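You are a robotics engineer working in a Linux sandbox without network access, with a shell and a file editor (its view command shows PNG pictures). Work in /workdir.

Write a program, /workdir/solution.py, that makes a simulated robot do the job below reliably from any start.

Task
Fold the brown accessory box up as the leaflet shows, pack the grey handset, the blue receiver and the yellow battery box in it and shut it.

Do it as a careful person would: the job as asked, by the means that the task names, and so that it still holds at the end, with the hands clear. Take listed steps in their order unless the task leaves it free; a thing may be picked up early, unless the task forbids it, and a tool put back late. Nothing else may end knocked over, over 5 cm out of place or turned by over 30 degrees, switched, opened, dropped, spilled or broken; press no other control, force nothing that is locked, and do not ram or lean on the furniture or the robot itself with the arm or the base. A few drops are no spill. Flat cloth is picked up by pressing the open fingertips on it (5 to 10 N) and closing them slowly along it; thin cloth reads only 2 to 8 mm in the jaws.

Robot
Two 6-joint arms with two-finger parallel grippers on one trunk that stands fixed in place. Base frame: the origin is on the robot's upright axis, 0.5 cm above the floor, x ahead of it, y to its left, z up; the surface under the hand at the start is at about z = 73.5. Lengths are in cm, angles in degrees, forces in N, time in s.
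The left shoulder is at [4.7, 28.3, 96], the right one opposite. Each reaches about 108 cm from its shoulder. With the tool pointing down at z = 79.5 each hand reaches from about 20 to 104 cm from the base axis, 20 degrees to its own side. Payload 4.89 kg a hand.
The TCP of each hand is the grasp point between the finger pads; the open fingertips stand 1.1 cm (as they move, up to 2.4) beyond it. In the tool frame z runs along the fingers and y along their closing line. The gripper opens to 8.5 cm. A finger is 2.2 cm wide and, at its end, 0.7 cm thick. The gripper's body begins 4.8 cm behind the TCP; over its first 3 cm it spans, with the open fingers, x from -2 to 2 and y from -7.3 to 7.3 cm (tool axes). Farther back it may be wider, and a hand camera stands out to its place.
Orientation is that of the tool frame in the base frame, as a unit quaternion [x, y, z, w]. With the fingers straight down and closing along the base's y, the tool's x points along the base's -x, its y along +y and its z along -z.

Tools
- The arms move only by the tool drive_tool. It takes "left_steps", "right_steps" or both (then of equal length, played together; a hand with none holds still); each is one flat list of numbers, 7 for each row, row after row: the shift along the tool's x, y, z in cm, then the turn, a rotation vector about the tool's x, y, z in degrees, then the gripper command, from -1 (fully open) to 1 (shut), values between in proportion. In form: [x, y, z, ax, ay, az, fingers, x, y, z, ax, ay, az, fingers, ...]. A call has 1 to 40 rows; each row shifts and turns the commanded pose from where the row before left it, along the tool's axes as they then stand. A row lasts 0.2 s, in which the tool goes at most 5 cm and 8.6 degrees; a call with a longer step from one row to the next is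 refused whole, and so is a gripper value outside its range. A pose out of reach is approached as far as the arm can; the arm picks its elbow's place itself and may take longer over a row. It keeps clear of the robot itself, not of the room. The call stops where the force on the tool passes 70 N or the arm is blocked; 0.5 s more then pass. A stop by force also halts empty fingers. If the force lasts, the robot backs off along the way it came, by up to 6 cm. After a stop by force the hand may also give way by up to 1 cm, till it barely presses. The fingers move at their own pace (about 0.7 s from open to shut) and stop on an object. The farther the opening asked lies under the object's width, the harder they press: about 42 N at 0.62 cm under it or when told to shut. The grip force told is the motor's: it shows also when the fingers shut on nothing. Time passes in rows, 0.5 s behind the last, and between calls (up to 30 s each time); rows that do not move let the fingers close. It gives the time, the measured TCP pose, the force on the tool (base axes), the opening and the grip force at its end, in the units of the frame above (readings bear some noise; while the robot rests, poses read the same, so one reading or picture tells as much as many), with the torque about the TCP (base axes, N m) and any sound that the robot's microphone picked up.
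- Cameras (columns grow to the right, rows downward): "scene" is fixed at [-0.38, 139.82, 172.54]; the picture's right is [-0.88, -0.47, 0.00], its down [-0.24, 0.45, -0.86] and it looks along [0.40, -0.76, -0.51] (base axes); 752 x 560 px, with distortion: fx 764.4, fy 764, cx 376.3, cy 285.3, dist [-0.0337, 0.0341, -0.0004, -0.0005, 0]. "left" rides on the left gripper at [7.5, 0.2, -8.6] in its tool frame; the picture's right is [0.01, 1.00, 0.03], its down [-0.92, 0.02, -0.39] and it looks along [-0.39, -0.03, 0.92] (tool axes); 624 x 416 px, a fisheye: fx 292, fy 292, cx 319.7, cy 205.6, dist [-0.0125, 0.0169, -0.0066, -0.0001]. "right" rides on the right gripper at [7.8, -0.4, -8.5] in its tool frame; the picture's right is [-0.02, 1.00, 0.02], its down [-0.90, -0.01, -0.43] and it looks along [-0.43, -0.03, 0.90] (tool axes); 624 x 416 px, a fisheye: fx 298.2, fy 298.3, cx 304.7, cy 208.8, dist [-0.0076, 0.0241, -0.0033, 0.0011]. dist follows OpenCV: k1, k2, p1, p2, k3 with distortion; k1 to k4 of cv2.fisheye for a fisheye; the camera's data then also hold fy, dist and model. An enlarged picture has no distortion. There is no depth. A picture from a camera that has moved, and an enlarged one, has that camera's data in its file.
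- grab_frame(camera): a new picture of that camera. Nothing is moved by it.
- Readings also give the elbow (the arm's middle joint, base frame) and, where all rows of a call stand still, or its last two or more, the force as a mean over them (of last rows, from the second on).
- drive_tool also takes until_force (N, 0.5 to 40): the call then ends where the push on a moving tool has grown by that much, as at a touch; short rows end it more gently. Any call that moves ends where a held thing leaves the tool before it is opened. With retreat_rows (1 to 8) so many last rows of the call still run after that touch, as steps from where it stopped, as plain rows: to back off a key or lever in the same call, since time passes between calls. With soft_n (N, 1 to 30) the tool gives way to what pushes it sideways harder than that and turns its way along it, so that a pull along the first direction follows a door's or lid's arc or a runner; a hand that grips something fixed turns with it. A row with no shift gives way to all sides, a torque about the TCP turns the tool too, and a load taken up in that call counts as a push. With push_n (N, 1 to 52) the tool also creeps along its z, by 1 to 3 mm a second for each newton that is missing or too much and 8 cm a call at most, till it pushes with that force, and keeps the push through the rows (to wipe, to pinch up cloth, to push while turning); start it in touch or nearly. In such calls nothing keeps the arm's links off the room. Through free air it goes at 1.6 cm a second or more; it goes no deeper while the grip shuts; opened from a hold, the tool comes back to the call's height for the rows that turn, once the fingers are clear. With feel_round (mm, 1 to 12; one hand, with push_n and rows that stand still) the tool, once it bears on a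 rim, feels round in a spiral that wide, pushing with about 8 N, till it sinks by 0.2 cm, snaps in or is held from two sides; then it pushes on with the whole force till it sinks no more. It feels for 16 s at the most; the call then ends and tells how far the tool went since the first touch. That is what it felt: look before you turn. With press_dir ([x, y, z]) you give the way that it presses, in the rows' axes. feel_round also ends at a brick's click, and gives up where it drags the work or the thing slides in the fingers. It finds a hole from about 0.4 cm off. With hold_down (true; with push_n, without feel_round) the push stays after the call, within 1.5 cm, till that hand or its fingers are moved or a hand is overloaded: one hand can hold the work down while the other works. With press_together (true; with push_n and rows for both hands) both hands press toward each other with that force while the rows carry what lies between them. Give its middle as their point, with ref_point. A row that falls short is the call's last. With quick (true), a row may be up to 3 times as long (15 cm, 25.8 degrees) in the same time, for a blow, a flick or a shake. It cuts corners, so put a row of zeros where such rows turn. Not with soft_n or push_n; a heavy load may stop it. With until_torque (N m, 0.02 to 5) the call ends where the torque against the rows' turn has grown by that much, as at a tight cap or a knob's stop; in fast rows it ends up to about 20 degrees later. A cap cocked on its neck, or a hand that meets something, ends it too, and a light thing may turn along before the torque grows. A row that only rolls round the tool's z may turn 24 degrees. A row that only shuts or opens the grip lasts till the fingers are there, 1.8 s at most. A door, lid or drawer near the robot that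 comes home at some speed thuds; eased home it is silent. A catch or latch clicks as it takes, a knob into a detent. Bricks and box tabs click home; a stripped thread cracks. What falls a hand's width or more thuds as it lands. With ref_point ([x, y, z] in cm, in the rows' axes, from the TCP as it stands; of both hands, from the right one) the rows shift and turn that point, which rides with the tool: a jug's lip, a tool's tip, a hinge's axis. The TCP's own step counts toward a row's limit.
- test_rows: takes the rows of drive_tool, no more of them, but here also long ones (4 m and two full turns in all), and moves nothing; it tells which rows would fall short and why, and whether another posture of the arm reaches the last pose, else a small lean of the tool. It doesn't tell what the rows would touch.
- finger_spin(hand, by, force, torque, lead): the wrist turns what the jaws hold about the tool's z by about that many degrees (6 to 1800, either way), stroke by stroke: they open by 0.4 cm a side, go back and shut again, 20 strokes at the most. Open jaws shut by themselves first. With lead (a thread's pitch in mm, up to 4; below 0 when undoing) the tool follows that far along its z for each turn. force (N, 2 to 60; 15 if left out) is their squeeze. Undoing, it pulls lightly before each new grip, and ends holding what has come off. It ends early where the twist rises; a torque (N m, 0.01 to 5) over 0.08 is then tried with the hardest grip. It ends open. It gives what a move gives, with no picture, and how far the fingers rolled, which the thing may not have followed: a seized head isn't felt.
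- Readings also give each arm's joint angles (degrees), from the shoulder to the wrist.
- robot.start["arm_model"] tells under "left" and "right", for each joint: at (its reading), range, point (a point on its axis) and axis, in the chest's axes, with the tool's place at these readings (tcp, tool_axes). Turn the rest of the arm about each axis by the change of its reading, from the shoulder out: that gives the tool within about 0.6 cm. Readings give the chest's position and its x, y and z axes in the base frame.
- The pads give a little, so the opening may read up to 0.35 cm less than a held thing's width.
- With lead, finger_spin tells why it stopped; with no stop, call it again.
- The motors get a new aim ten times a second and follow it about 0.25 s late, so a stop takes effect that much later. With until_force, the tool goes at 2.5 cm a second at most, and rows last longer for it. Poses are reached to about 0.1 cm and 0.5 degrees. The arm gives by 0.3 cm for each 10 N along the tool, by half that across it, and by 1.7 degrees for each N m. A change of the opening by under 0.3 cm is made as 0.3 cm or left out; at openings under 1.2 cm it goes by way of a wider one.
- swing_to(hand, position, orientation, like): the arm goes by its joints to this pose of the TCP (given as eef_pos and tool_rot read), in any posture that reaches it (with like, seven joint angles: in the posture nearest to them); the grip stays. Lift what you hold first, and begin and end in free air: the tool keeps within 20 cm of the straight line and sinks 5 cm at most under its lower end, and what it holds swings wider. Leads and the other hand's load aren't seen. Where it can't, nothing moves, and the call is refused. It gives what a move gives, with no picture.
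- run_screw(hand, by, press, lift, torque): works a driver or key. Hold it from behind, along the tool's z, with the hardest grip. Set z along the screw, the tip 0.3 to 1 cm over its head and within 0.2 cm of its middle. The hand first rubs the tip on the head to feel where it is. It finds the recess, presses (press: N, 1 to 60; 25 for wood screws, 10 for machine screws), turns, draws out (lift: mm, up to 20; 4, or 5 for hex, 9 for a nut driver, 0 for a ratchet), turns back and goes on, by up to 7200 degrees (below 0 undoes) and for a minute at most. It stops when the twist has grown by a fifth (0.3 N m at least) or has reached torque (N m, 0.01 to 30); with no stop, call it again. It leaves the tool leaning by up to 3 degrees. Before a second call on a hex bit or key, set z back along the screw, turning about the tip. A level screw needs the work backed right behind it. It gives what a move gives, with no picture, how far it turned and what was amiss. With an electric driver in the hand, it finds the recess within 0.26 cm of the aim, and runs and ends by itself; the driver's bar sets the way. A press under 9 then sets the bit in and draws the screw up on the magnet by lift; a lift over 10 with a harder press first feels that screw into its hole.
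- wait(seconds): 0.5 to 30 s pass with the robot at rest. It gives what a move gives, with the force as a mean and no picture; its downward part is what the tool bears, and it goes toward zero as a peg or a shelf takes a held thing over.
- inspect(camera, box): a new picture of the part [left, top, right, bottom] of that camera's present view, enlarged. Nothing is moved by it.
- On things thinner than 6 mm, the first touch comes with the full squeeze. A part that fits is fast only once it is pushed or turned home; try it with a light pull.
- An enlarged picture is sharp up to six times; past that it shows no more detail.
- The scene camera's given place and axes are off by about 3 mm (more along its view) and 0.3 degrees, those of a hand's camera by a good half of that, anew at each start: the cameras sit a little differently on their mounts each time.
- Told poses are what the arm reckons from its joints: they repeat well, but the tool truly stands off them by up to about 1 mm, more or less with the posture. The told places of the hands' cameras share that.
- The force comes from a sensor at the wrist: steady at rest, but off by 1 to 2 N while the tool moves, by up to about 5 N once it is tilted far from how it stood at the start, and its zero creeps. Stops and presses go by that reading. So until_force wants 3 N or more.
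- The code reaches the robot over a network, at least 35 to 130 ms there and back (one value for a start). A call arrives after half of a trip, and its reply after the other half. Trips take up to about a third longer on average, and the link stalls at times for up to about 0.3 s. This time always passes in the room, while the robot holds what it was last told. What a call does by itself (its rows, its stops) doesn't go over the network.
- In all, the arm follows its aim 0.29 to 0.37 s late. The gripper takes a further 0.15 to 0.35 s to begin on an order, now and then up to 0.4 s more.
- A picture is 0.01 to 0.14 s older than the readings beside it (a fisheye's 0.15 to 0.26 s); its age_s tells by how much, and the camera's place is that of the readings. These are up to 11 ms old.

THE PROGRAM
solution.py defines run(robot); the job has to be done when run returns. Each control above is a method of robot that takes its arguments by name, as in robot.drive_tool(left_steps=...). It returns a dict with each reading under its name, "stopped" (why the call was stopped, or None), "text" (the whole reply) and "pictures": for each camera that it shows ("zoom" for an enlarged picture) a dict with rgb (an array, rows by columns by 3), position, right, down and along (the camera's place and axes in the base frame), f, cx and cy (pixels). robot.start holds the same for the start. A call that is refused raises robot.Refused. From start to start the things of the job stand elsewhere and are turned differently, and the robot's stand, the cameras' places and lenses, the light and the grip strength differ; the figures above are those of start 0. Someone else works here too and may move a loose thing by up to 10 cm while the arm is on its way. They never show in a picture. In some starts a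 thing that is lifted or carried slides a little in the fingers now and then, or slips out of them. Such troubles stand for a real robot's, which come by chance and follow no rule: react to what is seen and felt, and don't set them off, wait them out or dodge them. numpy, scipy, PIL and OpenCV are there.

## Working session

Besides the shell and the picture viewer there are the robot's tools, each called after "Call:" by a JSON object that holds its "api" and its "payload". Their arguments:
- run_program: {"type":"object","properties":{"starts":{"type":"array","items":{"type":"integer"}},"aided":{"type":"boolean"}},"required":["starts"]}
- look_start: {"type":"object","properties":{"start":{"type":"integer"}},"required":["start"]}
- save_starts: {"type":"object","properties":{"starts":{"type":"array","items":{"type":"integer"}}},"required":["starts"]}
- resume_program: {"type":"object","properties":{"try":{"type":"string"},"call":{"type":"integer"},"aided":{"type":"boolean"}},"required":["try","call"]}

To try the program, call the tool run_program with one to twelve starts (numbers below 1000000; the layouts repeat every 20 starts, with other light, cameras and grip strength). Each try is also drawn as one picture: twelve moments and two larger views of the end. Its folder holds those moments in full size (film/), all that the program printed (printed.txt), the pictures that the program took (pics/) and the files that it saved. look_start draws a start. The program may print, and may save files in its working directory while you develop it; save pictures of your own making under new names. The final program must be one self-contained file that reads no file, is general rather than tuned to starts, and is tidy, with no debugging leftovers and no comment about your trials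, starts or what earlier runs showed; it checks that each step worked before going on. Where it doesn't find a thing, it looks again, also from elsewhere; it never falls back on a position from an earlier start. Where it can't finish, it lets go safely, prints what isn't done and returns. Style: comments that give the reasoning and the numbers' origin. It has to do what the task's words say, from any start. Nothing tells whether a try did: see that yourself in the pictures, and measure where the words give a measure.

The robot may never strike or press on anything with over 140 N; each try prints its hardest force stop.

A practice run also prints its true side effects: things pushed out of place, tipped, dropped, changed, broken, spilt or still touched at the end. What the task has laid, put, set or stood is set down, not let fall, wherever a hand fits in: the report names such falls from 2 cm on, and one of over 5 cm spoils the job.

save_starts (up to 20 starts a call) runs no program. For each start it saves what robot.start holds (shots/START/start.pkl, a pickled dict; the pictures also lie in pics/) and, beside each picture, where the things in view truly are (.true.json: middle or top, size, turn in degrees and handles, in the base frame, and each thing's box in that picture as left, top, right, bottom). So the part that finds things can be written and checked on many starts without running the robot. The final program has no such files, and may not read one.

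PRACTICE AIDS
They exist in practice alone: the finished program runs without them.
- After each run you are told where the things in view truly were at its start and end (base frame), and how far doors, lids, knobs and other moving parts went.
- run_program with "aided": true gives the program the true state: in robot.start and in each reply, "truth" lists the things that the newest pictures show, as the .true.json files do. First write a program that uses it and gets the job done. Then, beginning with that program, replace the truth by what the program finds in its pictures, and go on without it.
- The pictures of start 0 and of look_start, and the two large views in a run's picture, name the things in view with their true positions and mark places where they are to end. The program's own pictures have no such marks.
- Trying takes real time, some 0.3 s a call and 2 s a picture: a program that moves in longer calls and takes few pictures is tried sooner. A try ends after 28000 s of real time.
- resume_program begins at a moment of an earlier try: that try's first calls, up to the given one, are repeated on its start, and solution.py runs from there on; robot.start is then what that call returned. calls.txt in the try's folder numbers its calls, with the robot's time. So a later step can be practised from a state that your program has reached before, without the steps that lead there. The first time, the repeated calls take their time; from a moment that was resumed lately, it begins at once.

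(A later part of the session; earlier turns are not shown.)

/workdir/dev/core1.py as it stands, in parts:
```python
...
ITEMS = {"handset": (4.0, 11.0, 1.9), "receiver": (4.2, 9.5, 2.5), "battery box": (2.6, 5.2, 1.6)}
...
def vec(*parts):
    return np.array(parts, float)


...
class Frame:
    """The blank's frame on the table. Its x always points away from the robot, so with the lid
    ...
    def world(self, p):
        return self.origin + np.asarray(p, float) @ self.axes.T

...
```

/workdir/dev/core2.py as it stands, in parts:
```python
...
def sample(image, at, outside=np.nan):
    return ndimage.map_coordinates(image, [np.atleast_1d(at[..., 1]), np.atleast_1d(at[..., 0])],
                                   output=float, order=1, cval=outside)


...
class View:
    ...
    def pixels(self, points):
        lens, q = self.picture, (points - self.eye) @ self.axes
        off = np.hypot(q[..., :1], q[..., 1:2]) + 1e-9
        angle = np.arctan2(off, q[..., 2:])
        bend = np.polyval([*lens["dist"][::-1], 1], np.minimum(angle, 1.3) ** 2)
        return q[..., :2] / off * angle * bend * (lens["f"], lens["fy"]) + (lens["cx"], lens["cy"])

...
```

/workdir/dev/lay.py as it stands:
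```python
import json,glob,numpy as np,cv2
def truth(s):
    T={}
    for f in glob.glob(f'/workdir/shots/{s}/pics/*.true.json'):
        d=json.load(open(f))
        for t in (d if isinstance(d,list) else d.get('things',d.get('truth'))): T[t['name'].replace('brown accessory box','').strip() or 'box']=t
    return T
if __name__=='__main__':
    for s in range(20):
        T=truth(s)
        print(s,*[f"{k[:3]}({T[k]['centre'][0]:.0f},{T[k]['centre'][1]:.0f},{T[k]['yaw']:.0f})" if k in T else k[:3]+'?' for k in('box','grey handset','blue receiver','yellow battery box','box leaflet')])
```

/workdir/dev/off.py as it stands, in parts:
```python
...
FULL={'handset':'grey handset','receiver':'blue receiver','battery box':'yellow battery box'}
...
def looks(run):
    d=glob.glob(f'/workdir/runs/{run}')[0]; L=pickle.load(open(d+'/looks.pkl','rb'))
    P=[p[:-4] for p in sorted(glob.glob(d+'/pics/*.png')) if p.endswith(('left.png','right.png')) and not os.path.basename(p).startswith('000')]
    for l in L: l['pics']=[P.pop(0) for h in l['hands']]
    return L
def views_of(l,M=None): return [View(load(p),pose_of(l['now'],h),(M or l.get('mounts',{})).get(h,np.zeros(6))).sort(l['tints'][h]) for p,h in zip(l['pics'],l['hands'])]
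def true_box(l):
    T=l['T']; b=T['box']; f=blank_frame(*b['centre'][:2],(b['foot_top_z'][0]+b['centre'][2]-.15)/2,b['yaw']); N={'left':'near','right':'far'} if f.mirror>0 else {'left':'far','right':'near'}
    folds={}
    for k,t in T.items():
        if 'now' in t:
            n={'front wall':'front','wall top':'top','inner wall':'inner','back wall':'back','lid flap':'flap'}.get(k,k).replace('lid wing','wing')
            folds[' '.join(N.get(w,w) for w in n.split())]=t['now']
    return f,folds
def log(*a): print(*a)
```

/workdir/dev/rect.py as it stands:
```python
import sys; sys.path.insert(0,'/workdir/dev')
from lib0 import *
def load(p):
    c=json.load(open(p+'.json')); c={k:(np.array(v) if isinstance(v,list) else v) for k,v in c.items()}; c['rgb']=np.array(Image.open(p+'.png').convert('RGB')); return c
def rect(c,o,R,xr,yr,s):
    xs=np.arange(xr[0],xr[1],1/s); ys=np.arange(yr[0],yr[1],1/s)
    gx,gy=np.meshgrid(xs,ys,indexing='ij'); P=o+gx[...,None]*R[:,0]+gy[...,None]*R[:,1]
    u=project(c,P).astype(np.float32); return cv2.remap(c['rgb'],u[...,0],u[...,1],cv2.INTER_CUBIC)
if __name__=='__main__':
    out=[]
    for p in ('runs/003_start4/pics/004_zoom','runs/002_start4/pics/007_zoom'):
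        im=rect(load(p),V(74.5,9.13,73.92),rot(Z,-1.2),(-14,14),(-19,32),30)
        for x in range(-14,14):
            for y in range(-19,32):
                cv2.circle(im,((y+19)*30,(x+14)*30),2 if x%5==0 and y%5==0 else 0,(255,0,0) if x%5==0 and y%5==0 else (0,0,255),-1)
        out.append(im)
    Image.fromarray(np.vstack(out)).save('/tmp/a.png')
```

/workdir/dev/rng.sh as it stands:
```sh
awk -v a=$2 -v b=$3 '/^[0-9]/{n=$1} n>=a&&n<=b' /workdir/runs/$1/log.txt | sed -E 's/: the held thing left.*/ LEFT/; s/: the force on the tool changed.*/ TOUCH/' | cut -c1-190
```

View /tmp/a.png

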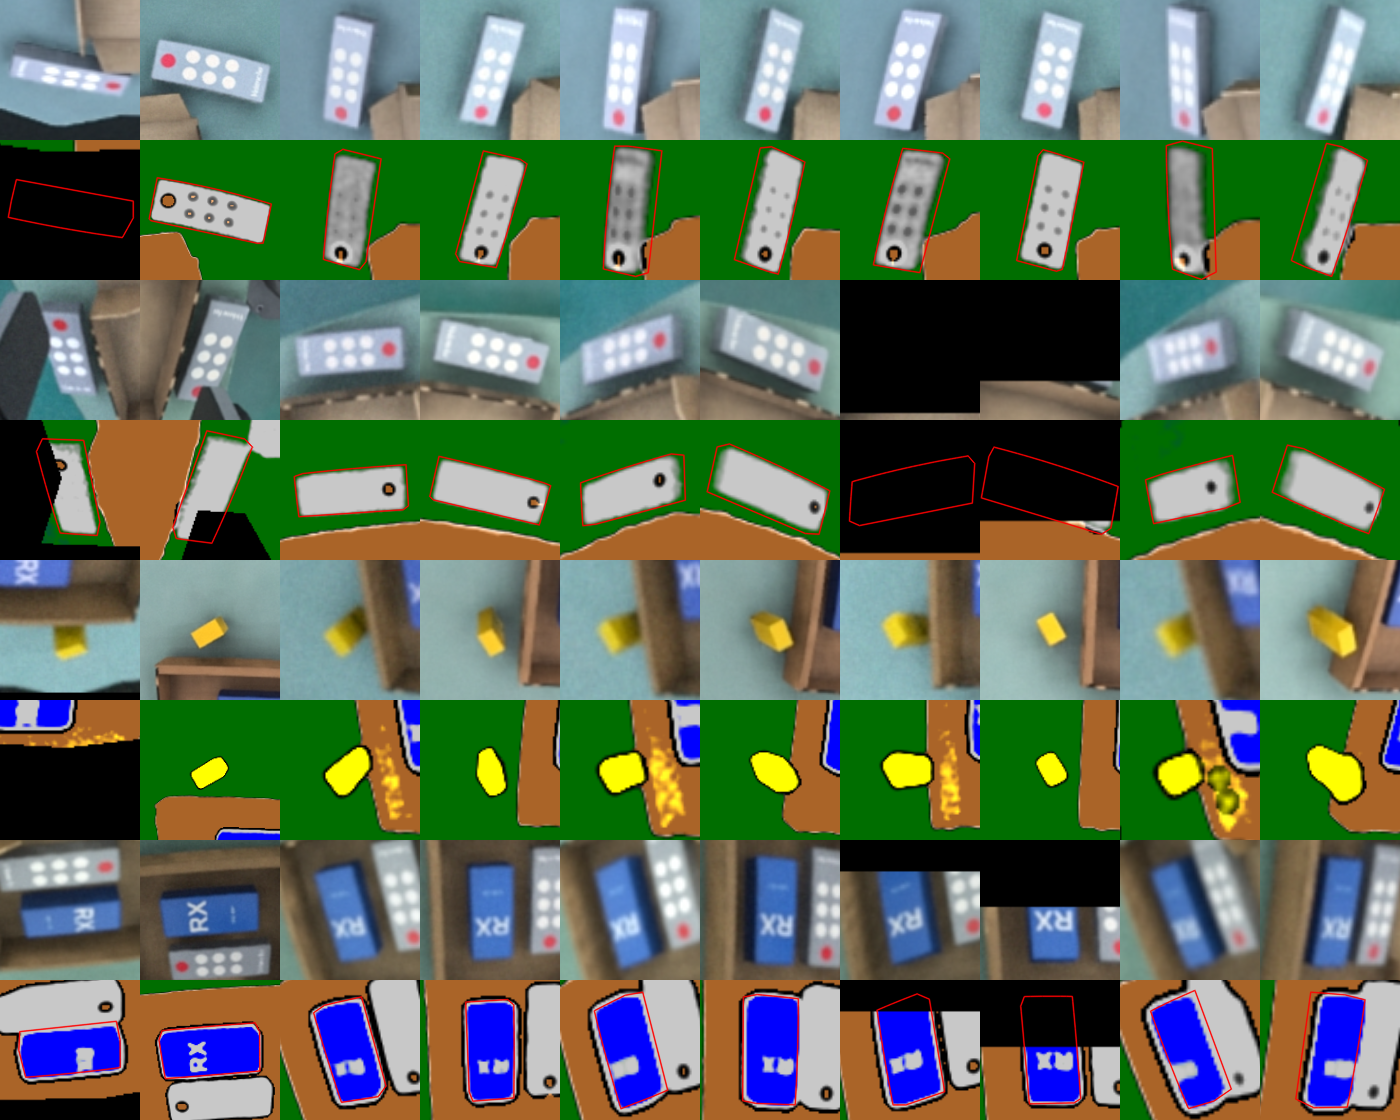

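```bash
cd /workdir; cat > dev/t11.py <<'EOF'
from off import *
R={}
for run in sorted(glob.glob('runs/03[368]_*')):
    L=looks(run[5:]); row=[]
    for name in list(ITEMS)+['card']:
        for k in (0,1):
            ts=[]
            for l in L[:2]:
                v=views_of(l)[k]
                if name=='card': f,_=true_box(l); P=f.world([(x,y,.3) for x in range(-6,7,2) for y in range(-6,25,2)])
                else:
                    t=L[1]['T'][FULL[name]]; w,ln,h=ITEMS[name]; P=Frame(*t['centre'],t['yaw']).world([(x*w,y*ln,h/2) for x in np.linspace(-.35,.35,7) for y in np.linspace(-.4,.4,15)])
                at=v.pixels(P); at=at[sample(v.hidden,at,1)==0]
                if len(at): ts.append(np.column_stack([sample(v.tint[...,i],at) for i in(0,1)])-l['tints'][l['hands'][k]])
            m=np.median(np.vstack(ts),0) if ts else vec(np.nan,np.nan); row.append(m); R.setdefault(name,[]).append(m)
    sc=[l.split(']')[-1].strip() for l in open(run+'/log.txt') if l.startswith('  item')][:3]
    print(run[-11:],row[0],row[1],'tab',*[t for t in L[0]['tints'].values()],sc)
for n,v in R.items(): print(n,np.nanmin(v,0),np.nanmedian(v,0),np.nanmax(v,0))
EOF
python3 dev/t11.py; sh dev/rng.sh 038_start27 392 402 | cut -c1-150;  sh dev/rng.sh 038_start36 223 232 | cut -c1-150
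```

```text
/033_start1 [0.19 0.12] [0.19 0.15] tab [-0.17 -0.1 ] [-0.19 -0.13] ['0.84 0.46', '0.71 0.81', '0.8 0.56']
033_start11 [0.23 0.  ] [0.23 0.02] tab [-0.26  0.19] [-0.27  0.1 ] ['0.76 0.41', '0.69 0.7', '0.8 0.61']
033_start14 [0.28 0.21] [0.3  0.23] tab [-0.19 -0.11] [-0.32  0.  ] ['0.91 0.89', '0.75 0.89', '0.87 0.85']
033_start16 [0.19 0.03] [0.23 0.06] tab [-0.31  0.12] [-0.33  0.12] ['0.8 0.74', '0.75 0.74', '0.9 0.93']
033_start17 [0.26 0.12] [0.22 0.11] tab [-0.27  0.03] [-0.33 -0.07] ['0.88 0.77', '0.8 0.83', '0.91 1.0']
/033_start7 [0.17 0.06] [0.15 0.07] tab [-0.29 -0.05] [-0.29 -0.06] ['0.72 0.4', '0.71 0.66', '0.92 0.79']
/033_start8 [0.23 0.08] [0.29 0.1 ] tab [-0.25  0.  ] [-0.28 -0.11] ['0.84 0.78', '0.79 0.76', '0.91 0.83']
/033_start9 [0.2  0.07] [0.15 0.05] tab [-0.19  0.05] [-0.14  0.02] ['0.72 0.51', '0.78 0.78', '0.86 0.73']
036_start11 [0.23 0.  ] [0.22 0.03] tab [-0.26  0.19] [-0.27  0.1 ] ['0.77 0.42', '0.69 0.69', '0.8 0.59']
036_start12 [0.41 0.15] [0.36 0.15] tab [-0.45 -0.09] [-0.41 -0.08] ['0.83 0.93', '0.73 0.75', '0.91 0.91']
036_start13 [0.25 0.09] [0.22 0.12] tab [-0.33  0.  ] [-0.32 -0.06] ['0.86 0.84', '0.77 0.8', '0.87 0.73']
036_start14 [0.28 0.21] [0.3  0.22] tab [-0.19 -0.11] [-0.32  0.  ] ['0.92 0.82', '0.74 0.9', '0.87 0.86']
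036_start15 [0.22 0.17] [0.2 0.2] tab [-0.2  -0.08] [-0.25 -0.13] ['0.88 0.91', '0.85 0.93', '0.87 0.83']
036_start18 [0.31 0.11] [0.33 0.13] tab [-0.45 -0.08] [-0.37 -0.07] ['0.86 0.63', '0.75 0.66', '0.88 0.86']
036_start19 [0.21 0.1 ] [0.18 0.12] tab [-0.29  0.  ] [-0.26 -0.04] ['0.85 0.53', '0.74 0.87', '0.86 0.77']
/036_start2 [0.19 0.12] [0.2  0.13] tab [-0.22 -0.15] [-0.23 -0.11] ['0.8 0.54', '0.8 0.69', '0.81 0.67']
/036_start3 [0.22 0.13] [0.2  0.11] tab [-0.2   0.01] [-0.2  -0.01] ['0.87 0.82', '0.77 0.89', '0.83 0.59']
/036_start5 [0.17 0.05] [0.19 0.08] tab [-0.22  0.08] [-0.4  0. ] ['0.76 0.45', '0.77 0.74', '0.84 0.75']
/036_start8 [0.23 0.08] [0.28 0.11] tab [-0.25  0.  ] [-0.28 -0.11] ['0.84 0.77', '0.8 0.76', '0.91 0.87']
/036_start9 [0.2  0.07] [0.15 0.06] tab [-0.19  0.05] [-0.14  0.02] ['0.72 0.41', '0.78 0.78', '0.87 0.78']
038_start21 [ 0.19 -0.03] [0.22 0.04] tab [-0.23  0.1 ] [-0.28  0.03] ['0.63 0.23', '0.72 0.78', '0.9 0.79']
038_start22 [0.19 0.06] [0.18 0.08] tab [-0.23  0.01] [-0.22 -0.07] ['0.83 0.43', '0.78 0.83', '0.82 0.88']
038_start24 [0.24 0.04] [0.22 0.07] tab [-0.26  0.03] [-0.17 -0.01] ['0.85 0.67', '0.76 0.83', '0.87 0.75']
038_start27 [0.22 0.09] [0.24 0.11] tab [-0.26 -0.09] [-0.26 -0.07] ['0.87 0.84', '0.78 0.72', '0.93 0.93']
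038_start30 [0.23 0.08] [0.21 0.06] tab [-0.3   0.03] [-0.19  0.03] ['0.87 0.53', '0.77 0.84', '0.88 0.87']
038_start36 [0.25 0.04] [0.25 0.08] tab [-0.26  0.08] [-0.34  0.05] ['0.87 0.83', '0.77 0.82', '0.85 0.82']
handset [ 0.15 -0.03] [0.22 0.09] [0.41 0.23]
receiver [-0.48  0.29] [-0.12  0.54] [0.07 0.7 ]
battery box [ 0.21 -1.33] [ 0.34 -0.76] [ 0.59 -0.44]
card [ 0.32 -0.29] [ 0.39 -0.16] [ 0.59 -0.02]
392 hover 580s lF[-0.1 1.3 0.1] w8.53 rF[-0.4 0.4 0.4] w8.53 
== DRAW
393 hover 584s lF[-0.1 0.4 0.1] w0.0 
394 approach 586s lF[-0.2 0.3 0.1] w0.0 
395 draw_out 586s lF[-0.3 0.2 -0.1] w0.0 
396 press 588s lF[-1.5 -1.0 7.4] w0.0 
397 press 589s lF[-0.3 -1.3 4.6] w0.0 
398 draw_out 590s lF[0.0 0.6 0.1] w0.0 
399 draw_out 591s lF[-0.3 0.0 -0.5] w0.0 
400 hover 595s lF[-0.6 0.0 -0.5] w8.53 rF[-0.6 0.5 0.5] w8.53 
401 wait 596s lF[-0.6 0.3 -0.3] w8.53 rF[0.0 0.2 0.2] w8.53 
  box match 0.99 0 0.99 [] []
== 403 596s located at [62.6 -4.8] 1.0 err [0.04 0.02 0.09] 0.2 LS89 RS89 LF90 RF90 LB85 RB86 FW89 WT88 IW91 LW91 RW91 FL49
223 hover 349s lF[0.2 0.3 0.2] w8.51 rF[-0.7 0.1 0.6] w8.51 
== DRAW
224 hover 352s lF[0.5 0.3 0.0] w0.0 
225 approach 353s lF[0.1 0.5 0.3] w0.0 
226 draw_out 354s lF[0.0 0.2 -0.2] w0.0 
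227 press 355s lF[-3.5 2.6 15.5] w0.0 
228 press 356s lF[-1.7 1.7 4.5] w0.0 box[63.4, 0.3, 73.6] y0 t0
229 draw_out 358s lF[0.4 0.2 0.3] w0.0 
230 draw_out 359s lF[-0.2 0.0 -0.5] w0.0 
231 hover 364s lF[0.1 -0.4 0.3] w8.51 rF[-1.5 -0.2 0.6] w8.51 
232 wait 365s lF[0.0 0.2 -0.1] w8.51 rF[-1.1 -0.2 0.4] w8.51 
  box match 1.0 0 1.0 [] []
== 234 365s located at [63.4  0.3] 0.0 err [-0.12  0.11  0.22] -0.0 LS89 RS89 LF90 RF90 LB86 RB86 FW89 WT85 IW94 LW88 RW92 FL48
```

```bash
cd /workdir && ls dev && wc -l dev/core*.py && cat dev/core1.py
```

```text
aid.py
col.py
core1.py
core2.py
core3.py
core3_v1.txt
core3_v2.txt
core3_v3.txt
core3_v4.txt
core3_v5.txt
e1.py
e2.py
ed.py
fitc.py
fw.py
geo.py
grips.py
last.sh
lay.py
lib0.py
m1.py
m2.py
m3.py
m4.py
m5.py
m6.py
mk.sh
mont.py
off.py
pl.py
rect.py
rng.sh
sum.sh
t1.py
t10.py
t11.py
t2.py
t3.py
t4.py
t5.py
t6.py
t7.py
t8.py
t9.py
tb.py
tk.py
top.py
  237 dev/core1.py
  336 dev/core2.py
  796 dev/core3.py
 1369 total
import re
from itertools import chain, cycle, product
from operator import itemgetter

import cv2
import numpy as np
from numpy.linalg import norm
from scipy import ndimage
from scipy.spatial.transform import Rotation

X, Y, Z = np.eye(3)
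HANDS = {"left": 1, "right": -1}
# Where each arm's first, upright joint axis stands.
SHOULDER = {hand: 6 * X + 42 * side * Y for hand, side in HANDS.items()}

# ---------------------------------------------------------------------------------------------
# The blank, in its own frame: origin on the table under the middle of the floor, y toward the
# lid, x across. All figures are the die-cut's measures in cm; hinges lie in the card's mid-plane.
CARD = 0.3
SIDE_X, END_Y, EAR_Y, WALL = 8.65, 8.15, 7.83, 4.1
TOP, INNER = 0.68, 3.88
WING_X, LID, WING, FLAP = 8.2, 15.3, 3.3, 3.3
LID_Y = END_Y + WALL
FLAP_Y = LID_Y + LID
MIDDLE = 7 * Y
# Width, length and height of what is to be packed, in the order asked.
ITEMS = {"handset": (4.0, 11.0, 1.9), "receiver": (4.2, 9.5, 2.5), "battery box": (2.6, 5.2, 1.6)}


class Trouble(Exception):
    """A step did not work out."""


def vec(*parts):
    return np.array(parts, float)


def unit(v):
    return np.asarray(v, float) / norm(v)


def sind(deg):
    return np.sin(np.radians(deg))


def cosd(deg):
    return np.cos(np.radians(deg))


def rot(axis, deg):
    return Rotation.from_rotvec(unit(axis) * np.radians(deg)).as_matrix()


def spin(R, S):
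    """The turn from axes R to axes S, as a rotation vector in degrees along R's axes."""
    return Rotation.from_matrix(R.T @ S).as_rotvec(degrees=True)


def wrap(deg, period=360):
    return (deg + period / 2) % period - period / 2


def tool_axes(along, camera_side):
    """Tool orientation with the fingers pointing along, and the camera (tool +x) to that side."""
    z = unit(along)
    x = unit(camera_side - z * (camera_side @ z))
    return np.column_stack([x, np.cross(z, x), z])


def tip_length(width):
    """How far the fingertips stand beyond the TCP: they swing on 5.7 cm links, upright at 1 cm."""
    return 2.32 - 5.7 * (1 - np.sqrt(1 - ((width / 2 - 0.52) / 5.7) ** 2)) + 0.0014 * width ** 2


class Pose:
    """Where a hand is to be: TCP, tool axes and opening."""

    def __init__(self, p, R, width):
        self.p, self.R, self.width = np.asarray(p, float), R, width

    def __add__(self, shift):
        return Pose(self.p + shift, self.R, self.width)

    def opened(self, width):
        return Pose(self.p, self.R, width)

    @property
    def tips(self):
        return self.p + self.R[:, 2] * tip_length(self.width)


class Frame:
    """The blank's frame on the table. Its x always points away from the robot, so with the lid
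    to the right it is a mirror image: blank and robot are symmetric, and one plan serves both."""

    def __init__(self, x, y, z, yaw, mirror=1):
        self.origin, self.yaw, self.mirror = vec(x, y, z), yaw, mirror
        self.axes = rot(Z, yaw) * vec(mirror, 1, 1)

    def world(self, p):
        return self.origin + np.asarray(p, float) @ self.axes.T

    def local(self, p):
        return (np.asarray(p, float) - self.origin) @ self.axes

    def toward(self, other, part):
        """The frame part of the way to the other one, turning about the blank's middle."""
        yaw = self.yaw + wrap(other.yaw - self.yaw) * part
        middle = self.world(MIDDLE) * (1 - part) + other.world(MIDDLE) * part
        return Frame(*(middle - rot(Z, yaw) @ MIDDLE), yaw, self.mirror)

    def pose(self, p, along, camera_side, width, finger=None):
        """The pose that puts the point between the fingertips at p; with finger (a direction),
        the inner edge of the fingertip on that side instead."""
        R = tool_axes(self.axes @ along, self.axes @ camera_side)
        side = 0 if finger is None else np.sign(R[:, 1] @ self.axes @ finger)
        return Pose(self.world(p) - R @ vec(0, side * width / 2, tip_length(width)), R, width)


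def blank_frame(x, y, z, yaw):
    return Frame(x, y, z, yaw, 1 if cosd(yaw) > 0 else -1)


def overreach(hand, pose):
    """By how much the pose is too far off. The wrist, 24 cm behind the TCP, gets 91 cm from the
    shoulder; 2 cm short of that the arm is no longer stretched out."""
    return max(norm((pose.p - 24 * pose.R[:, 2] - SHOULDER[hand])[:2]) - 89, 0)


def leaning(toward, deg):
    """Direction of the fingers when the hand leans that way from upright."""
    return -Z * cosd(deg) - np.asarray(toward, float) * sind(deg)


class Arms:
    """Drives the hands through absolute poses and keeps the newest readings."""

    def __init__(self, robot):
        self.robot, self.now, self.clicks = robot, robot.start, 0
        self.aim = {hand: self.at(hand) for hand in HANDS}
        self.zero = {hand: np.zeros(3) for hand in HANDS}

    def note(self, reply):
        self.now = reply
        self.clicks += str(reply.get("heard")).count("click")

    def at(self, hand):
        R = Rotation.from_quat(self.now[hand + "_tool_rot"]).as_matrix()
        return Pose(self.now[hand + "_eef_pos"], R, min(self.now[hand + "_gripper_width"], 8.5))

    def force(self, hand):
        return np.array(self.now[hand + "_force"]) - self.zero[hand]

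    def tare(self, hand):
        """In free air: zero the force, whose offset changes with tilt, and count from where the
        hand truly is, which takes out the arm's 0.1 cm of lag."""
        self.zero[hand] = np.array(self.now[hand + "_force"])
        self.aim[hand] = self.at(hand).opened(self.aim[hand].width)

    def give(self, hand, push):
        """How far beyond a contact to aim for that push (N, base axes). The arm is a spring of
        about 31 N/cm away from its shoulder and 21 N/cm else; the elbow couples reach and height."""
        reach = self.aim[hand].p - SHOULDER[hand]
        turn = rot(Z, np.degrees(np.arctan2(reach[1], reach[0])))
        spring = turn @ np.array([[31, 0, -7], [0, 21, 0], [-7, 0, 21]]) @ turn.T
        return np.linalg.solve(spring, push)

    def led(self, hand, pose):
        """Where to aim so that the hand gets to the pose under the load that it bears now."""
        aim, at = self.aim[hand], self.at(hand)
        if norm(self.force(hand)) > 30:
            raise Trouble("something holds the hand back")
        return Pose(pose.p + aim.p - at.p, aim.R @ at.R.T @ pose.R, pose.width)

    def spaced(self, ways, step, turn):
        """The ways with poses put in, one for each row. The hands pass their n-th poses together."""
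        dense = {hand: [self.aim[hand]] for hand in ways}
        for i in range(max(map(len, ways.values()))):
            legs = {hand: (dense[hand][-1], way[min(i, len(way) - 1)]) for hand, way in ways.items()}
            count = max(max(norm(b.p - a.p) / step, norm(spin(a.R, b.R)) / turn, 1) for a, b in legs.values())
            for part in np.linspace(0, 1, int(np.ceil(count - 1e-6)) + 1)[1:]:
                for hand, (a, b) in legs.items():
                    R = a.R @ Rotation.from_rotvec(spin(a.R, b.R) * part, degrees=True).as_matrix()
                    dense[hand].append(Pose(a.p + (b.p - a.p) * part, R, b.width))
        return {hand: way[1:] for hand, way in dense.items()}

    def rows(self, hand, way):
        return [float(number) for a, b in zip([self.aim[hand]] + way, way)
                for number in (*((b.p - a.p) @ a.R), *spin(a.R, b.R), np.clip(1 - b.width / 4.25, -1, 1))]

    def move(self, ways, step=4.5, turn=8.4, **options):
        """Play the ways ({hand: poses}). Returns whether a touch asked for ended them early."""
        while all(ways.values()):
            ways = self.spaced(ways, step, turn)
            steps = {hand + "_steps": self.rows(hand, way[:40]) for hand, way in ways.items()}
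            self.note(self.robot.drive_tool(**steps, **options))
            why = self.now["stopped"] or ("a pose is out of reach" if "short" in self.now["text"] else "")
            if not why:
                self.aim.update({hand: way[:40][-1] for hand, way in ways.items()})
                ways = {hand: way[40:] for hand, way in ways.items()}
                continue
            # After a stop the robot holds both hands where they are, not where they were sent.
            done = max(int(re.search(r"row (\d+)|$", why).group(1) or 0) - 2, 0)
            ways = {hand: ways[hand][done:] if hand in ways else [self.aim[hand]] for hand in HANDS}
            self.aim = {hand: self.at(hand).opened(ways[hand][0].width) for hand in HANDS}
            if "until_force" in options and "as was asked" in why:
                return True
            # Card that stops pressing on a finger counts as a lost load. A real loss shows in
            # the opening, which is checked where it matters, so the move goes on.
            if "left the tool" not in why:
                raise Trouble("a move was cut short: " + why)
        return False

    def go(self, hand, *poses, **options):
        return self.move({hand: poses}, **options)

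    def wait(self, seconds):
        self.note(self.robot.wait(seconds=seconds))

    def await_fingers(self, hands):
        """The fingers lag the arm by up to 1.5 s."""
        for _ in range(4):
            if all(abs(self.at(hand).width - self.aim[hand].width) < 0.35 for hand in hands):
                return
            self.wait(0.5)

    def press(self, touches, force):
        """From just above, bear down with that force on what the hands touch at these poses."""
        for hand in touches:
            self.tare(hand)
        self.move({hand: [pose, pose + self.give(hand, -force * Z)] for hand, pose in touches.items()}, step=0.6)
        for _ in range(6):
            missing = {hand: force - self.force(hand)[2] for hand in touches}
            if max(map(abs, missing.values())) < 1.2 + 0.15 * force:
                return
            self.move({hand: [self.aim[hand] + self.give(hand, -min(missing[hand], 8) * Z)] for hand in touches})
        raise Trouble("nothing bore the fingers where they pressed")
```

```bash
cd /workdir && cat dev/core2.py
```

```text
# ---------------------------------------------------------------------------------------------
# Shapes. Each is a list of slabs: (points round the slab's mid-plane, its thickness as a vector).
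def outline(*corners, pitch=0.5):
    corners = np.array([(x, y, 0) for x, y in corners], float)
    return np.vstack([np.linspace(a, b, max(int(norm(b - a) / pitch), 1), endpoint=False)
                      for a, b in zip(corners, np.roll(corners, -1, 0))])


def both_halves(*corners):
    return outline(*corners, *[(-x, y) for x, y in reversed(corners)])


def cut_panels():
    """{name: (the panel it hangs on, direction away from the hinge, hinge's distance, outline)}"""
    top, inner = LID_Y + TOP, LID_Y + TOP + INNER
    panels = {
        "front": ("floor", -Y, END_Y, both_halves((8.78, -END_Y), (8.78, -LID_Y))),
        "top": ("front", -Y, LID_Y, both_halves((8.4, -LID_Y), (8.4, -top))),
        "inner": ("top", -Y, top, both_halves((8.35, -top), (8.08, -inner), (6.6, -inner), (6.3, -inner - CARD),
                                              (3.2, -inner - CARD), (2.9, -inner))),
        "back": ("floor", Y, END_Y, both_halves((SIDE_X, END_Y), (SIDE_X, LID_Y))),
        "lid": ("back", Y, LID_Y, both_halves((WING_X, LID_Y), (WING_X, FLAP_Y))),
        "flap": ("lid", Y, FLAP_Y, both_halves((7.75, FLAP_Y), (6.55, FLAP_Y + FLAP)))}
    for side, s in SIDES.items():
        flip, rim = vec(s, 1, 1), SIDE_X + WALL
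        panels[side + " side"] = ("floor", s * X, SIDE_X, flip * outline(
            (SIDE_X, -EAR_Y), (rim, -EAR_Y), (rim, EAR_Y), (SIDE_X, EAR_Y)))
        panels[side + " wing"] = ("lid", s * X, WING_X, flip * outline(
            (WING_X, 12.85), (9, 13.1), (9.9, 13.85), (10.8, 15.1), (11.5, 16.55), (11.5, 25.5), (WING_X, 26.8)))
        for end, e, tip in (("front", -1, 13.08), ("back", 1, 12.68)):
            panels[f"{side} {end} ear"] = (side + " side", e * Y, EAR_Y, vec(s, e, 1) * outline(
                (8.95, EAR_Y), (12.55, EAR_Y), (12.55, tip - 1.9), (11.5, tip), (8.95, tip)))
    return panels


SIDES = {"near": -1, "far": 1}
FLOOR = both_halves((SIDE_X, -END_Y), (SIDE_X, END_Y))
PANELS = cut_panels()


def box_shape(frame, folds):
    """The blank with its creases bent by folds ({panel: degrees}; flat where not given). The front
    wall's three creases spring back alike, so one angle stands for them all."""
    folds = {**folds, **dict.fromkeys(("top", "inner"), folds.get("front", 0))}
    placed = {"floor": (np.eye(3), Z * CARD / 2, FLOOR)}
    for name, (parent, out, distance, points) in PANELS.items():
        R, shift, _ = placed[parent]
        S = R @ rot(np.cross(out, Z), folds.get(name, 0))
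        placed[name] = (S, shift + (R - S) @ out * distance, points)
    return [(frame.world(points @ R.T + shift), frame.axes @ R[:, 2] * CARD) for R, shift, points in placed.values()]


class Item(Frame):
    """An item's frame: at its middle, y along it, z out of the face that is uppermost."""

    def __init__(self, name, x, y, z, yaw, pitch=0, roll=0):
        super().__init__(x, y, z, yaw)
        self.name, self.tilt, self.on_side = name, (pitch, roll), abs(wrap(roll, 180)) > 45
        self.axes = self.axes @ rot(X, pitch) @ rot(Y, wrap(roll, 90))
        width, length, self.height = ITEMS[name][::-1 if self.on_side else 1]
        self.outline = self.world(both_halves((width / 2, -length / 2), (width / 2, length / 2)))
        self.shape = [(self.outline, self.axes[:, 2] * self.height)]
        # The grip's span, and the way that the fingers' sides face. The short battery box is taken
        # by its ends, so that the jaws close the same way for all three items in the box.
        self.span, self.along = (length, -X) if length < 6 and not self.on_side else (width, Y)

    def moved(self, x, y, yaw):
        return Item(self.name, x, y, self.origin[2], yaw, *self.tilt)

    def grip(self, way, pitch, roll=0, play=0):
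        """The hand round the item, its camera that way along it, leaning along and across it. The
        fingertips stay 0.45 cm above its foot; one on its side is taken by its top 1.2 cm."""
        low = self.height - 1.2 if self.on_side else 0.45 + 1.1 * abs(sind(pitch)) + (self.span / 2 + 1.7) * abs(sind(roll))
        along = rot(self.along, roll) @ leaning(way * self.along, pitch)
        return self.pose(Z * (low - self.height / 2), along, way * self.along, self.span).opened(self.span + play)


def resting(name, x, y, z, yaw=0, roll=0):
    """The item on a surface at height z, turned so that the jaws close square to the yaw."""
    item = Item(name, 0, 0, 0, 0, 0, roll)
    return Item(name, x, y, z - np.vstack(faces(item.shape))[:, 2].min(), yaw + 90 * item.along[1], 0, roll)


# ---------------------------------------------------------------------------------------------
# Seeing. Colours are taken as tints, (log red/green, log blue/green) less the table's own, which
# brightness, shade and a camera's cast leave alone. These are the tints of the things' paints.
TINTS = {"table": (0, 0), "card": (0.42, -0.15), "handset": (0.24, 0.11),
         "receiver": (-0.11, 0.55), "battery box": (0.37, -0.7)}
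CELL = 0.5
GRID = np.stack(np.meshgrid(np.arange(30, 115, CELL), np.arange(-80, 80, CELL), [0], indexing="ij"), -1)[:, :, 0]


def cells(points):
    """Column and row of points on the plan of the table."""
    return ((points - GRID[0, 0]) / CELL)[..., 1::-1]


def sample(image, at, outside=np.nan):
    return ndimage.map_coordinates(image, [np.atleast_1d(at[..., 1]), np.atleast_1d(at[..., 0])],
                                   output=float, order=1, cval=outside)


def filled(size, polygons):
    image = np.zeros(size[:2], np.uint8)
    for polygon in polygons:
        cv2.fillPoly(image, [np.rint(polygon * 16).astype(np.int32)], 1, shift=4)
    return image


def footprint(shape):
    return filled(GRID.shape, [cells(points) for points, _ in shape]) > 0


def distance_to(mask):
    return ndimage.distance_transform_edt(~mask) * CELL


class View:
    """A hand camera's picture, sorted into the paints."""

    def __init__(self, picture, hand, mount):
        self.picture = picture
        self.remount(mount)
        self.colour = np.log(cv2.GaussianBlur(picture["rgb"].astype(np.float32), (0, 0), 0.9) + 4)
        self.tint = self.colour[..., ::2] - self.colour[..., 1:2]
        # The lens goes dark 64 degrees off its axis, and the hand's own fingers are in the way.
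        rows, columns = np.indices(self.tint.shape[:2])
        self.hidden = np.hypot(columns - picture["cx"], rows - picture["cy"]) > picture["f"] * np.radians(64)
        pad, tip = hand.width / 2, tip_length(hand.width) + 0.2
        pads = [(1.3, y, z) for y in (pad - 0.2, pad + 1.5) for z in (tip, tip - 4.2)]
        links = [(2.1, pad, tip - 3.8), (2.1, pad + 3.4, tip - 3.8), (2.1, 7.3, -7), (2.1, 0, -7)]
        palm = [(2.2, y, z) for y in (0, 4) for z in (-4.4, -8)]
        for part, s in product((pads, links, palm), (-1, 1)):
            points = np.vstack([part * vec(1, s, 1), part * vec(-1, s, 1)]) @ hand.R.T + hand.p
            self.hidden |= filled(rows.shape, [cv2.convexHull(self.pixels(points).astype(np.float32))]) > 0

    def remount(self, mount):
        """Correct the camera's told place by a shift and a turn along its own axes."""
        told = np.column_stack([self.picture[key] for key in ("right", "down", "along")])
        self.eye = self.picture["position"] + told @ mount[:3]
        self.axes = told @ Rotation.from_rotvec(mount[3:], degrees=True).as_matrix()

    def pixels(self, points):
        lens, q = self.picture, (points - self.eye) @ self.axes
        off = np.hypot(q[..., :1], q[..., 1:2]) + 1e-9
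        angle = np.arctan2(off, q[..., 2:])
        bend = np.polyval([*lens["dist"][::-1], 1], np.minimum(angle, 1.3) ** 2)
        return q[..., :2] / off * angle * bend * (lens["f"], lens["fy"]) + (lens["cx"], lens["cy"])

    def table_tint(self, z):
        """The commonest green in the part of the table that the hands work on."""
        at = self.pixels(GRID[50:110:2, 70:250:2].reshape(-1, 3) + Z * z)
        at = at[sample(self.hidden, at, 1) == 0]
        tints = np.column_stack([sample(self.tint[..., i], at) for i in (0, 1)])
        tint = np.median(tints[tints[:, 0] <= np.median(tints[:, 0])], 0)
        for _ in range(5):
            tint = np.median(tints[norm(tints - tint, axis=1) < 0.1], 0)
        return tint

    def sort(self, table):
        """Give each pixel its share (0 to 1, NaN where hidden) of each paint."""
        tint = self.tint - table
        off = {paint: norm(tint - np.float32(own), axis=2) for paint, own in TINTS.items()}
        self.share = {}
        for paint in TINTS:
            rival = np.min([off[other] for other in TINTS if other != paint], 0)
            self.share[paint] = np.clip(0.5 + (rival - off[paint]) * 6, 0, 1)
        # Card shades into the table through grey, so grey counts only where it is broad. It is
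        # then the other hand, the leaflet or an item, and tells nothing about the card behind.
        other = ndimage.binary_opening(np.maximum(self.share["table"], self.share["card"]) < 0.5, np.ones((4, 4)))
        self.share["card"] = np.clip(0.5 + (off["table"] - off["card"]) * 3, 0, 1)
        self.share["card"][ndimage.binary_dilation(other, iterations=2)] = np.nan
        # White paper can be as little as 0.2 redder than the table.
        self.share["table"] *= np.clip(0.5 + (0.11 - tint[..., 0]) * 12, 0, 1)
        for share in self.share.values():
            share[self.hidden] = np.nan
        return self

    def plan(self, image, z):
        return sample(image, self.pixels(GRID + Z * z))


def plan_of(views, paint, z):
    """On the plan at height z: 1 where all views show the paint, -1 where none, 0 where unseen."""
    votes = np.array([view.plan(view.share[paint], z) * 2 - 1 for view in views])
    return (np.nansum(votes, 0) / np.maximum(np.isfinite(votes).sum(0), 1)).astype(np.float32)


def search(plan, shape_at, yaws, allowed=True):
    """Slide and turn a shape over the plan; it should be all paint, and a 1.5 cm rim round it none.
    Returns the best x, y, yaw and its score, which is 1 for a perfect match and 0 for a blank."""
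    best = (0, 0, 0, -1)
    for yaw in yaws:
        polygons = [points[:, 1::-1] / CELL for points, _ in shape_at(yaw)]
        reach = int(np.abs(np.vstack(polygons)).max()) + 5
        body = filled((2 * reach + 1,) * 2, [polygon + reach for polygon in polygons]) > 0
        rim = ndimage.binary_dilation(body, iterations=4) & ~ndimage.binary_dilation(body)
        score = cv2.filter2D(plan, -1, (body / body.sum() - rim / rim.sum()) / 2, borderType=cv2.BORDER_CONSTANT) * allowed
        if score.max() > best[3]:
            best = (*GRID.reshape(-1, 3)[score.argmax(), :2], yaw, score.max())
    return best


def faces(shape, parts=(-0.5, 0.5)):
    return [points + thickness * part for points, thickness in shape for part in parts]


def silhouette(view, shape):
    return filled(view.hidden.shape, [view.pixels(face) for face in faces(shape, (-0.5, 0, 0.5))])


def find_edges(view, paint, shape, window):
    """For the points on the shape's silhouette, where the paint ends within that many cm.
    Returns their indices, for each the edge as a line in the picture (scaled to read in cm), and
    how many points of the silhouette are in sight at all."""
    rings = [view.pixels(face) for face in faces(shape)]
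    at, along = np.vstack(rings), np.vstack([np.roll(ring, -1, 0) - np.roll(ring, 1, 0) for ring in rings])
    normal = along[:, ::-1] * (1, -1) / (norm(along, axis=1, keepdims=True) + 1e-9)
    mask = silhouette(view, shape)
    normal *= np.where(sample(mask, at + 2 * normal) > 0.5, -1, 1)[:, None]
    scale = view.picture["f"] / norm(np.vstack(faces(shape)) - view.eye, axis=1)
    half = np.maximum(window * scale, 3.5)
    steps = half[:, None] * np.linspace(-1, 1, 49)[1::2]
    probes = at[:, None] + normal[:, None] * steps[..., None]
    expected, seen = sample(mask, probes) > 0.5, sample(view.share[paint], probes)
    visible = ((expected == (steps < 0)) | (abs(steps) < 1.3)).all(1) & np.isfinite(seen).all(1)
    good = visible & (seen[:, 0] > 0.7) & (seen[:, -1] < 0.3)
    offset = (at * normal).sum(1) + (2 * seen.mean(1) - 1) * half
    return np.flatnonzero(good), (normal / scale[:, None])[good], (offset / scale)[good], visible.sum()


def fit(views, paint, shape_of, guess, spread, windows=(1.2, 0.7, 0.35)):
    """Adjust the numbers that shape_of takes till its silhouette lies on the paint's edges.
    Returns them, and what part of the silhouette in sight then lies within 0.3 cm of an edge."""
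    guess, spread = np.array(guess, float), np.array(spread, float)
    change = np.zeros(len(guess))
    for window in windows:
        edges = [find_edges(view, paint, shape_of(guess + change * spread), window) for view in views]

        def misses(change):
            points = np.vstack(faces(shape_of(guess + change * spread)))
            return np.concatenate([(view.pixels(points[which]) * normal).sum(1) - offset
                                   for view, (which, normal, offset, _) in zip(views, edges)])

        # Gauss-Newton with Cauchy weights. Neighbouring points err together, so each counts
        # as if it were off by 0.3 cm.
        miss = misses(change)
        slope = np.column_stack([(misses(change + 0.01 * d) - miss) / 0.01 for d in np.eye(len(guess))])
        start = miss - slope @ change
        for _ in range(5):
            weighted = slope.T / (1 + (3 * miss / window) ** 2) / 0.3 ** 2
            change = -np.linalg.solve(weighted @ slope + np.eye(len(guess)), weighted @ start)
            miss = start + slope @ change
    return guess + change * spread, (abs(miss) < 0.3).sum() / max(sum(edge[3] for edge in edges), 20)


def measure_fold(views, frame, folds, name):
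    """The angle of one crease whose silhouette covers most card and least table. Where the panel
    stands in front of other card no angle is better than another, and the expected one is kept."""
    def mismatch(angle):
        shape = box_shape(frame, {**folds, name: angle})
        wrong = sum(np.nansum(1 - 2 * view.share["card"][silhouette(view, shape) > 0]) for view in views)
        return wrong + 2 * abs(angle - folds[name])

    return min(range(-60 if name.endswith("ear") else 0, 121, 5), key=mismatch)


def search_item(views, like, allowed):
    """Where the plan shows an item that lies as high and as tilted as this one."""
    return search(plan_of(views, like.name, like.origin[2]), lambda yaw: like.moved(0, 0, yaw).shape,
                  like.yaw + np.arange(-90, 90, 10), allowed)


def fit_tumbled(views, name, z, allowed, walls):
    """An item that may lie on its side, on the box or against it. Returns it and its match."""
    for view in views:
        view.share[name][(silhouette(view, walls) > 0) & (view.share[name] < 0.7)] = np.nan
    places = [(*search_item(views, Item(name, 0, 0, z + height, 0), allowed), z + height) for height in (1.2, 2.5, 4, 5.5)]
    x, y, yaw, score, middle = max(places, key=itemgetter(3))
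    fits = [fit(views, name, lambda p: Item(name, *p).shape, (x, y, middle, yaw, *tilt), (1, 1, 1, 10, 15, 15), (1.2, 1, 0.7, 0.35))
            for tilt in product((0, -25, 25), range(-60, 91, 30))]

    def overlap(fitted):
        shape = Item(name, *fitted[0]).shape
        return sum(np.nansum(2 * view.share[name][silhouette(view, shape) > 0] - 1) for view in views)

    found, match = max(fits, key=overlap)
    log('  tumbled', name, found, round(score, 2), round(match, 2))
    return Item(name, *found), match


def table_margin(views, z):
    """For each cell of the plan, how far it lies inside the table's near edge and its two ends.
    The floor is green too, so an edge is a long straight step in colour with the table's on one side."""
    plans = [(np.dstack([view.plan(view.colour[..., i], z) for i in range(3)]), view.plan(view.share["table"], z),
              np.nan_to_num(view.plan(view.share["card"], z))) for view in views]

    def edge(inward, turns, offsets, stretch):
        steps = []
        for colour, table, card in plans:
            def moved(image, count):
                return np.roll(image, np.rint(-count * inward[:2]).astype(int), (0, 1))
            step = np.clip(norm(moved(colour, 1) - moved(colour, -1), axis=2) / 0.15, 0, 1)
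            steps.append(step * np.minimum(moved(table, 3), moved(table, 8)) * (1 - moved(card, -2)))
        step = np.nansum(steps, 0) / np.maximum(np.isfinite(steps).sum(0), 1)
        normals = [rot(Z, turn) @ inward for turn in turns]
        score = np.array([sample(step, cells(offsets[:, None, None] * normal + stretch @ rot(Z, turn).T), 0).mean(1)
                          for turn, normal in zip(turns, normals)])
        i, j = np.unravel_index(score.argmax(), score.shape)
        return turns[i], offsets[j], GRID @ normals[i] - offsets[j], score.max()

    turn, near, margin, _ = edge(X, np.arange(-15, 15, 0.5), np.arange(34, 64, 0.25), np.arange(-50, 50)[:, None] * Y)
    for s in (-1, 1):
        *_, end, score = edge(s * Y, turn + vec(-1, 0, 1), np.arange(-76, -42, 0.25), (near + np.arange(2, 45))[:, None] * X)
        if score > 0.5:
            margin = np.minimum(margin, end)
    return margin


class Table:
    """Where there is room: for each cell, the distance to the table's edge and to what stands on it."""

    def __init__(self, views, z, loose):
        self.margins = table_margin(views, z)
        # One view of the bare top is enough: the others may see the leaflet leaning over it.
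        bare = np.any([view.plan(view.share["table"], z) > 0.5 for view in views], 0)
        taken = ~ndimage.binary_opening(bare, iterations=2) & (self.margins > 1.5) & (distance_to(footprint(loose)) > 1.2)
        self.clearances = distance_to(ndimage.binary_opening(taken, np.ones((4, 4))))

    def margin(self, points):
        return sample(self.margins, cells(points), -5)

    def clearance(self, points):
        return sample(self.clearances, cells(points), 50)
```

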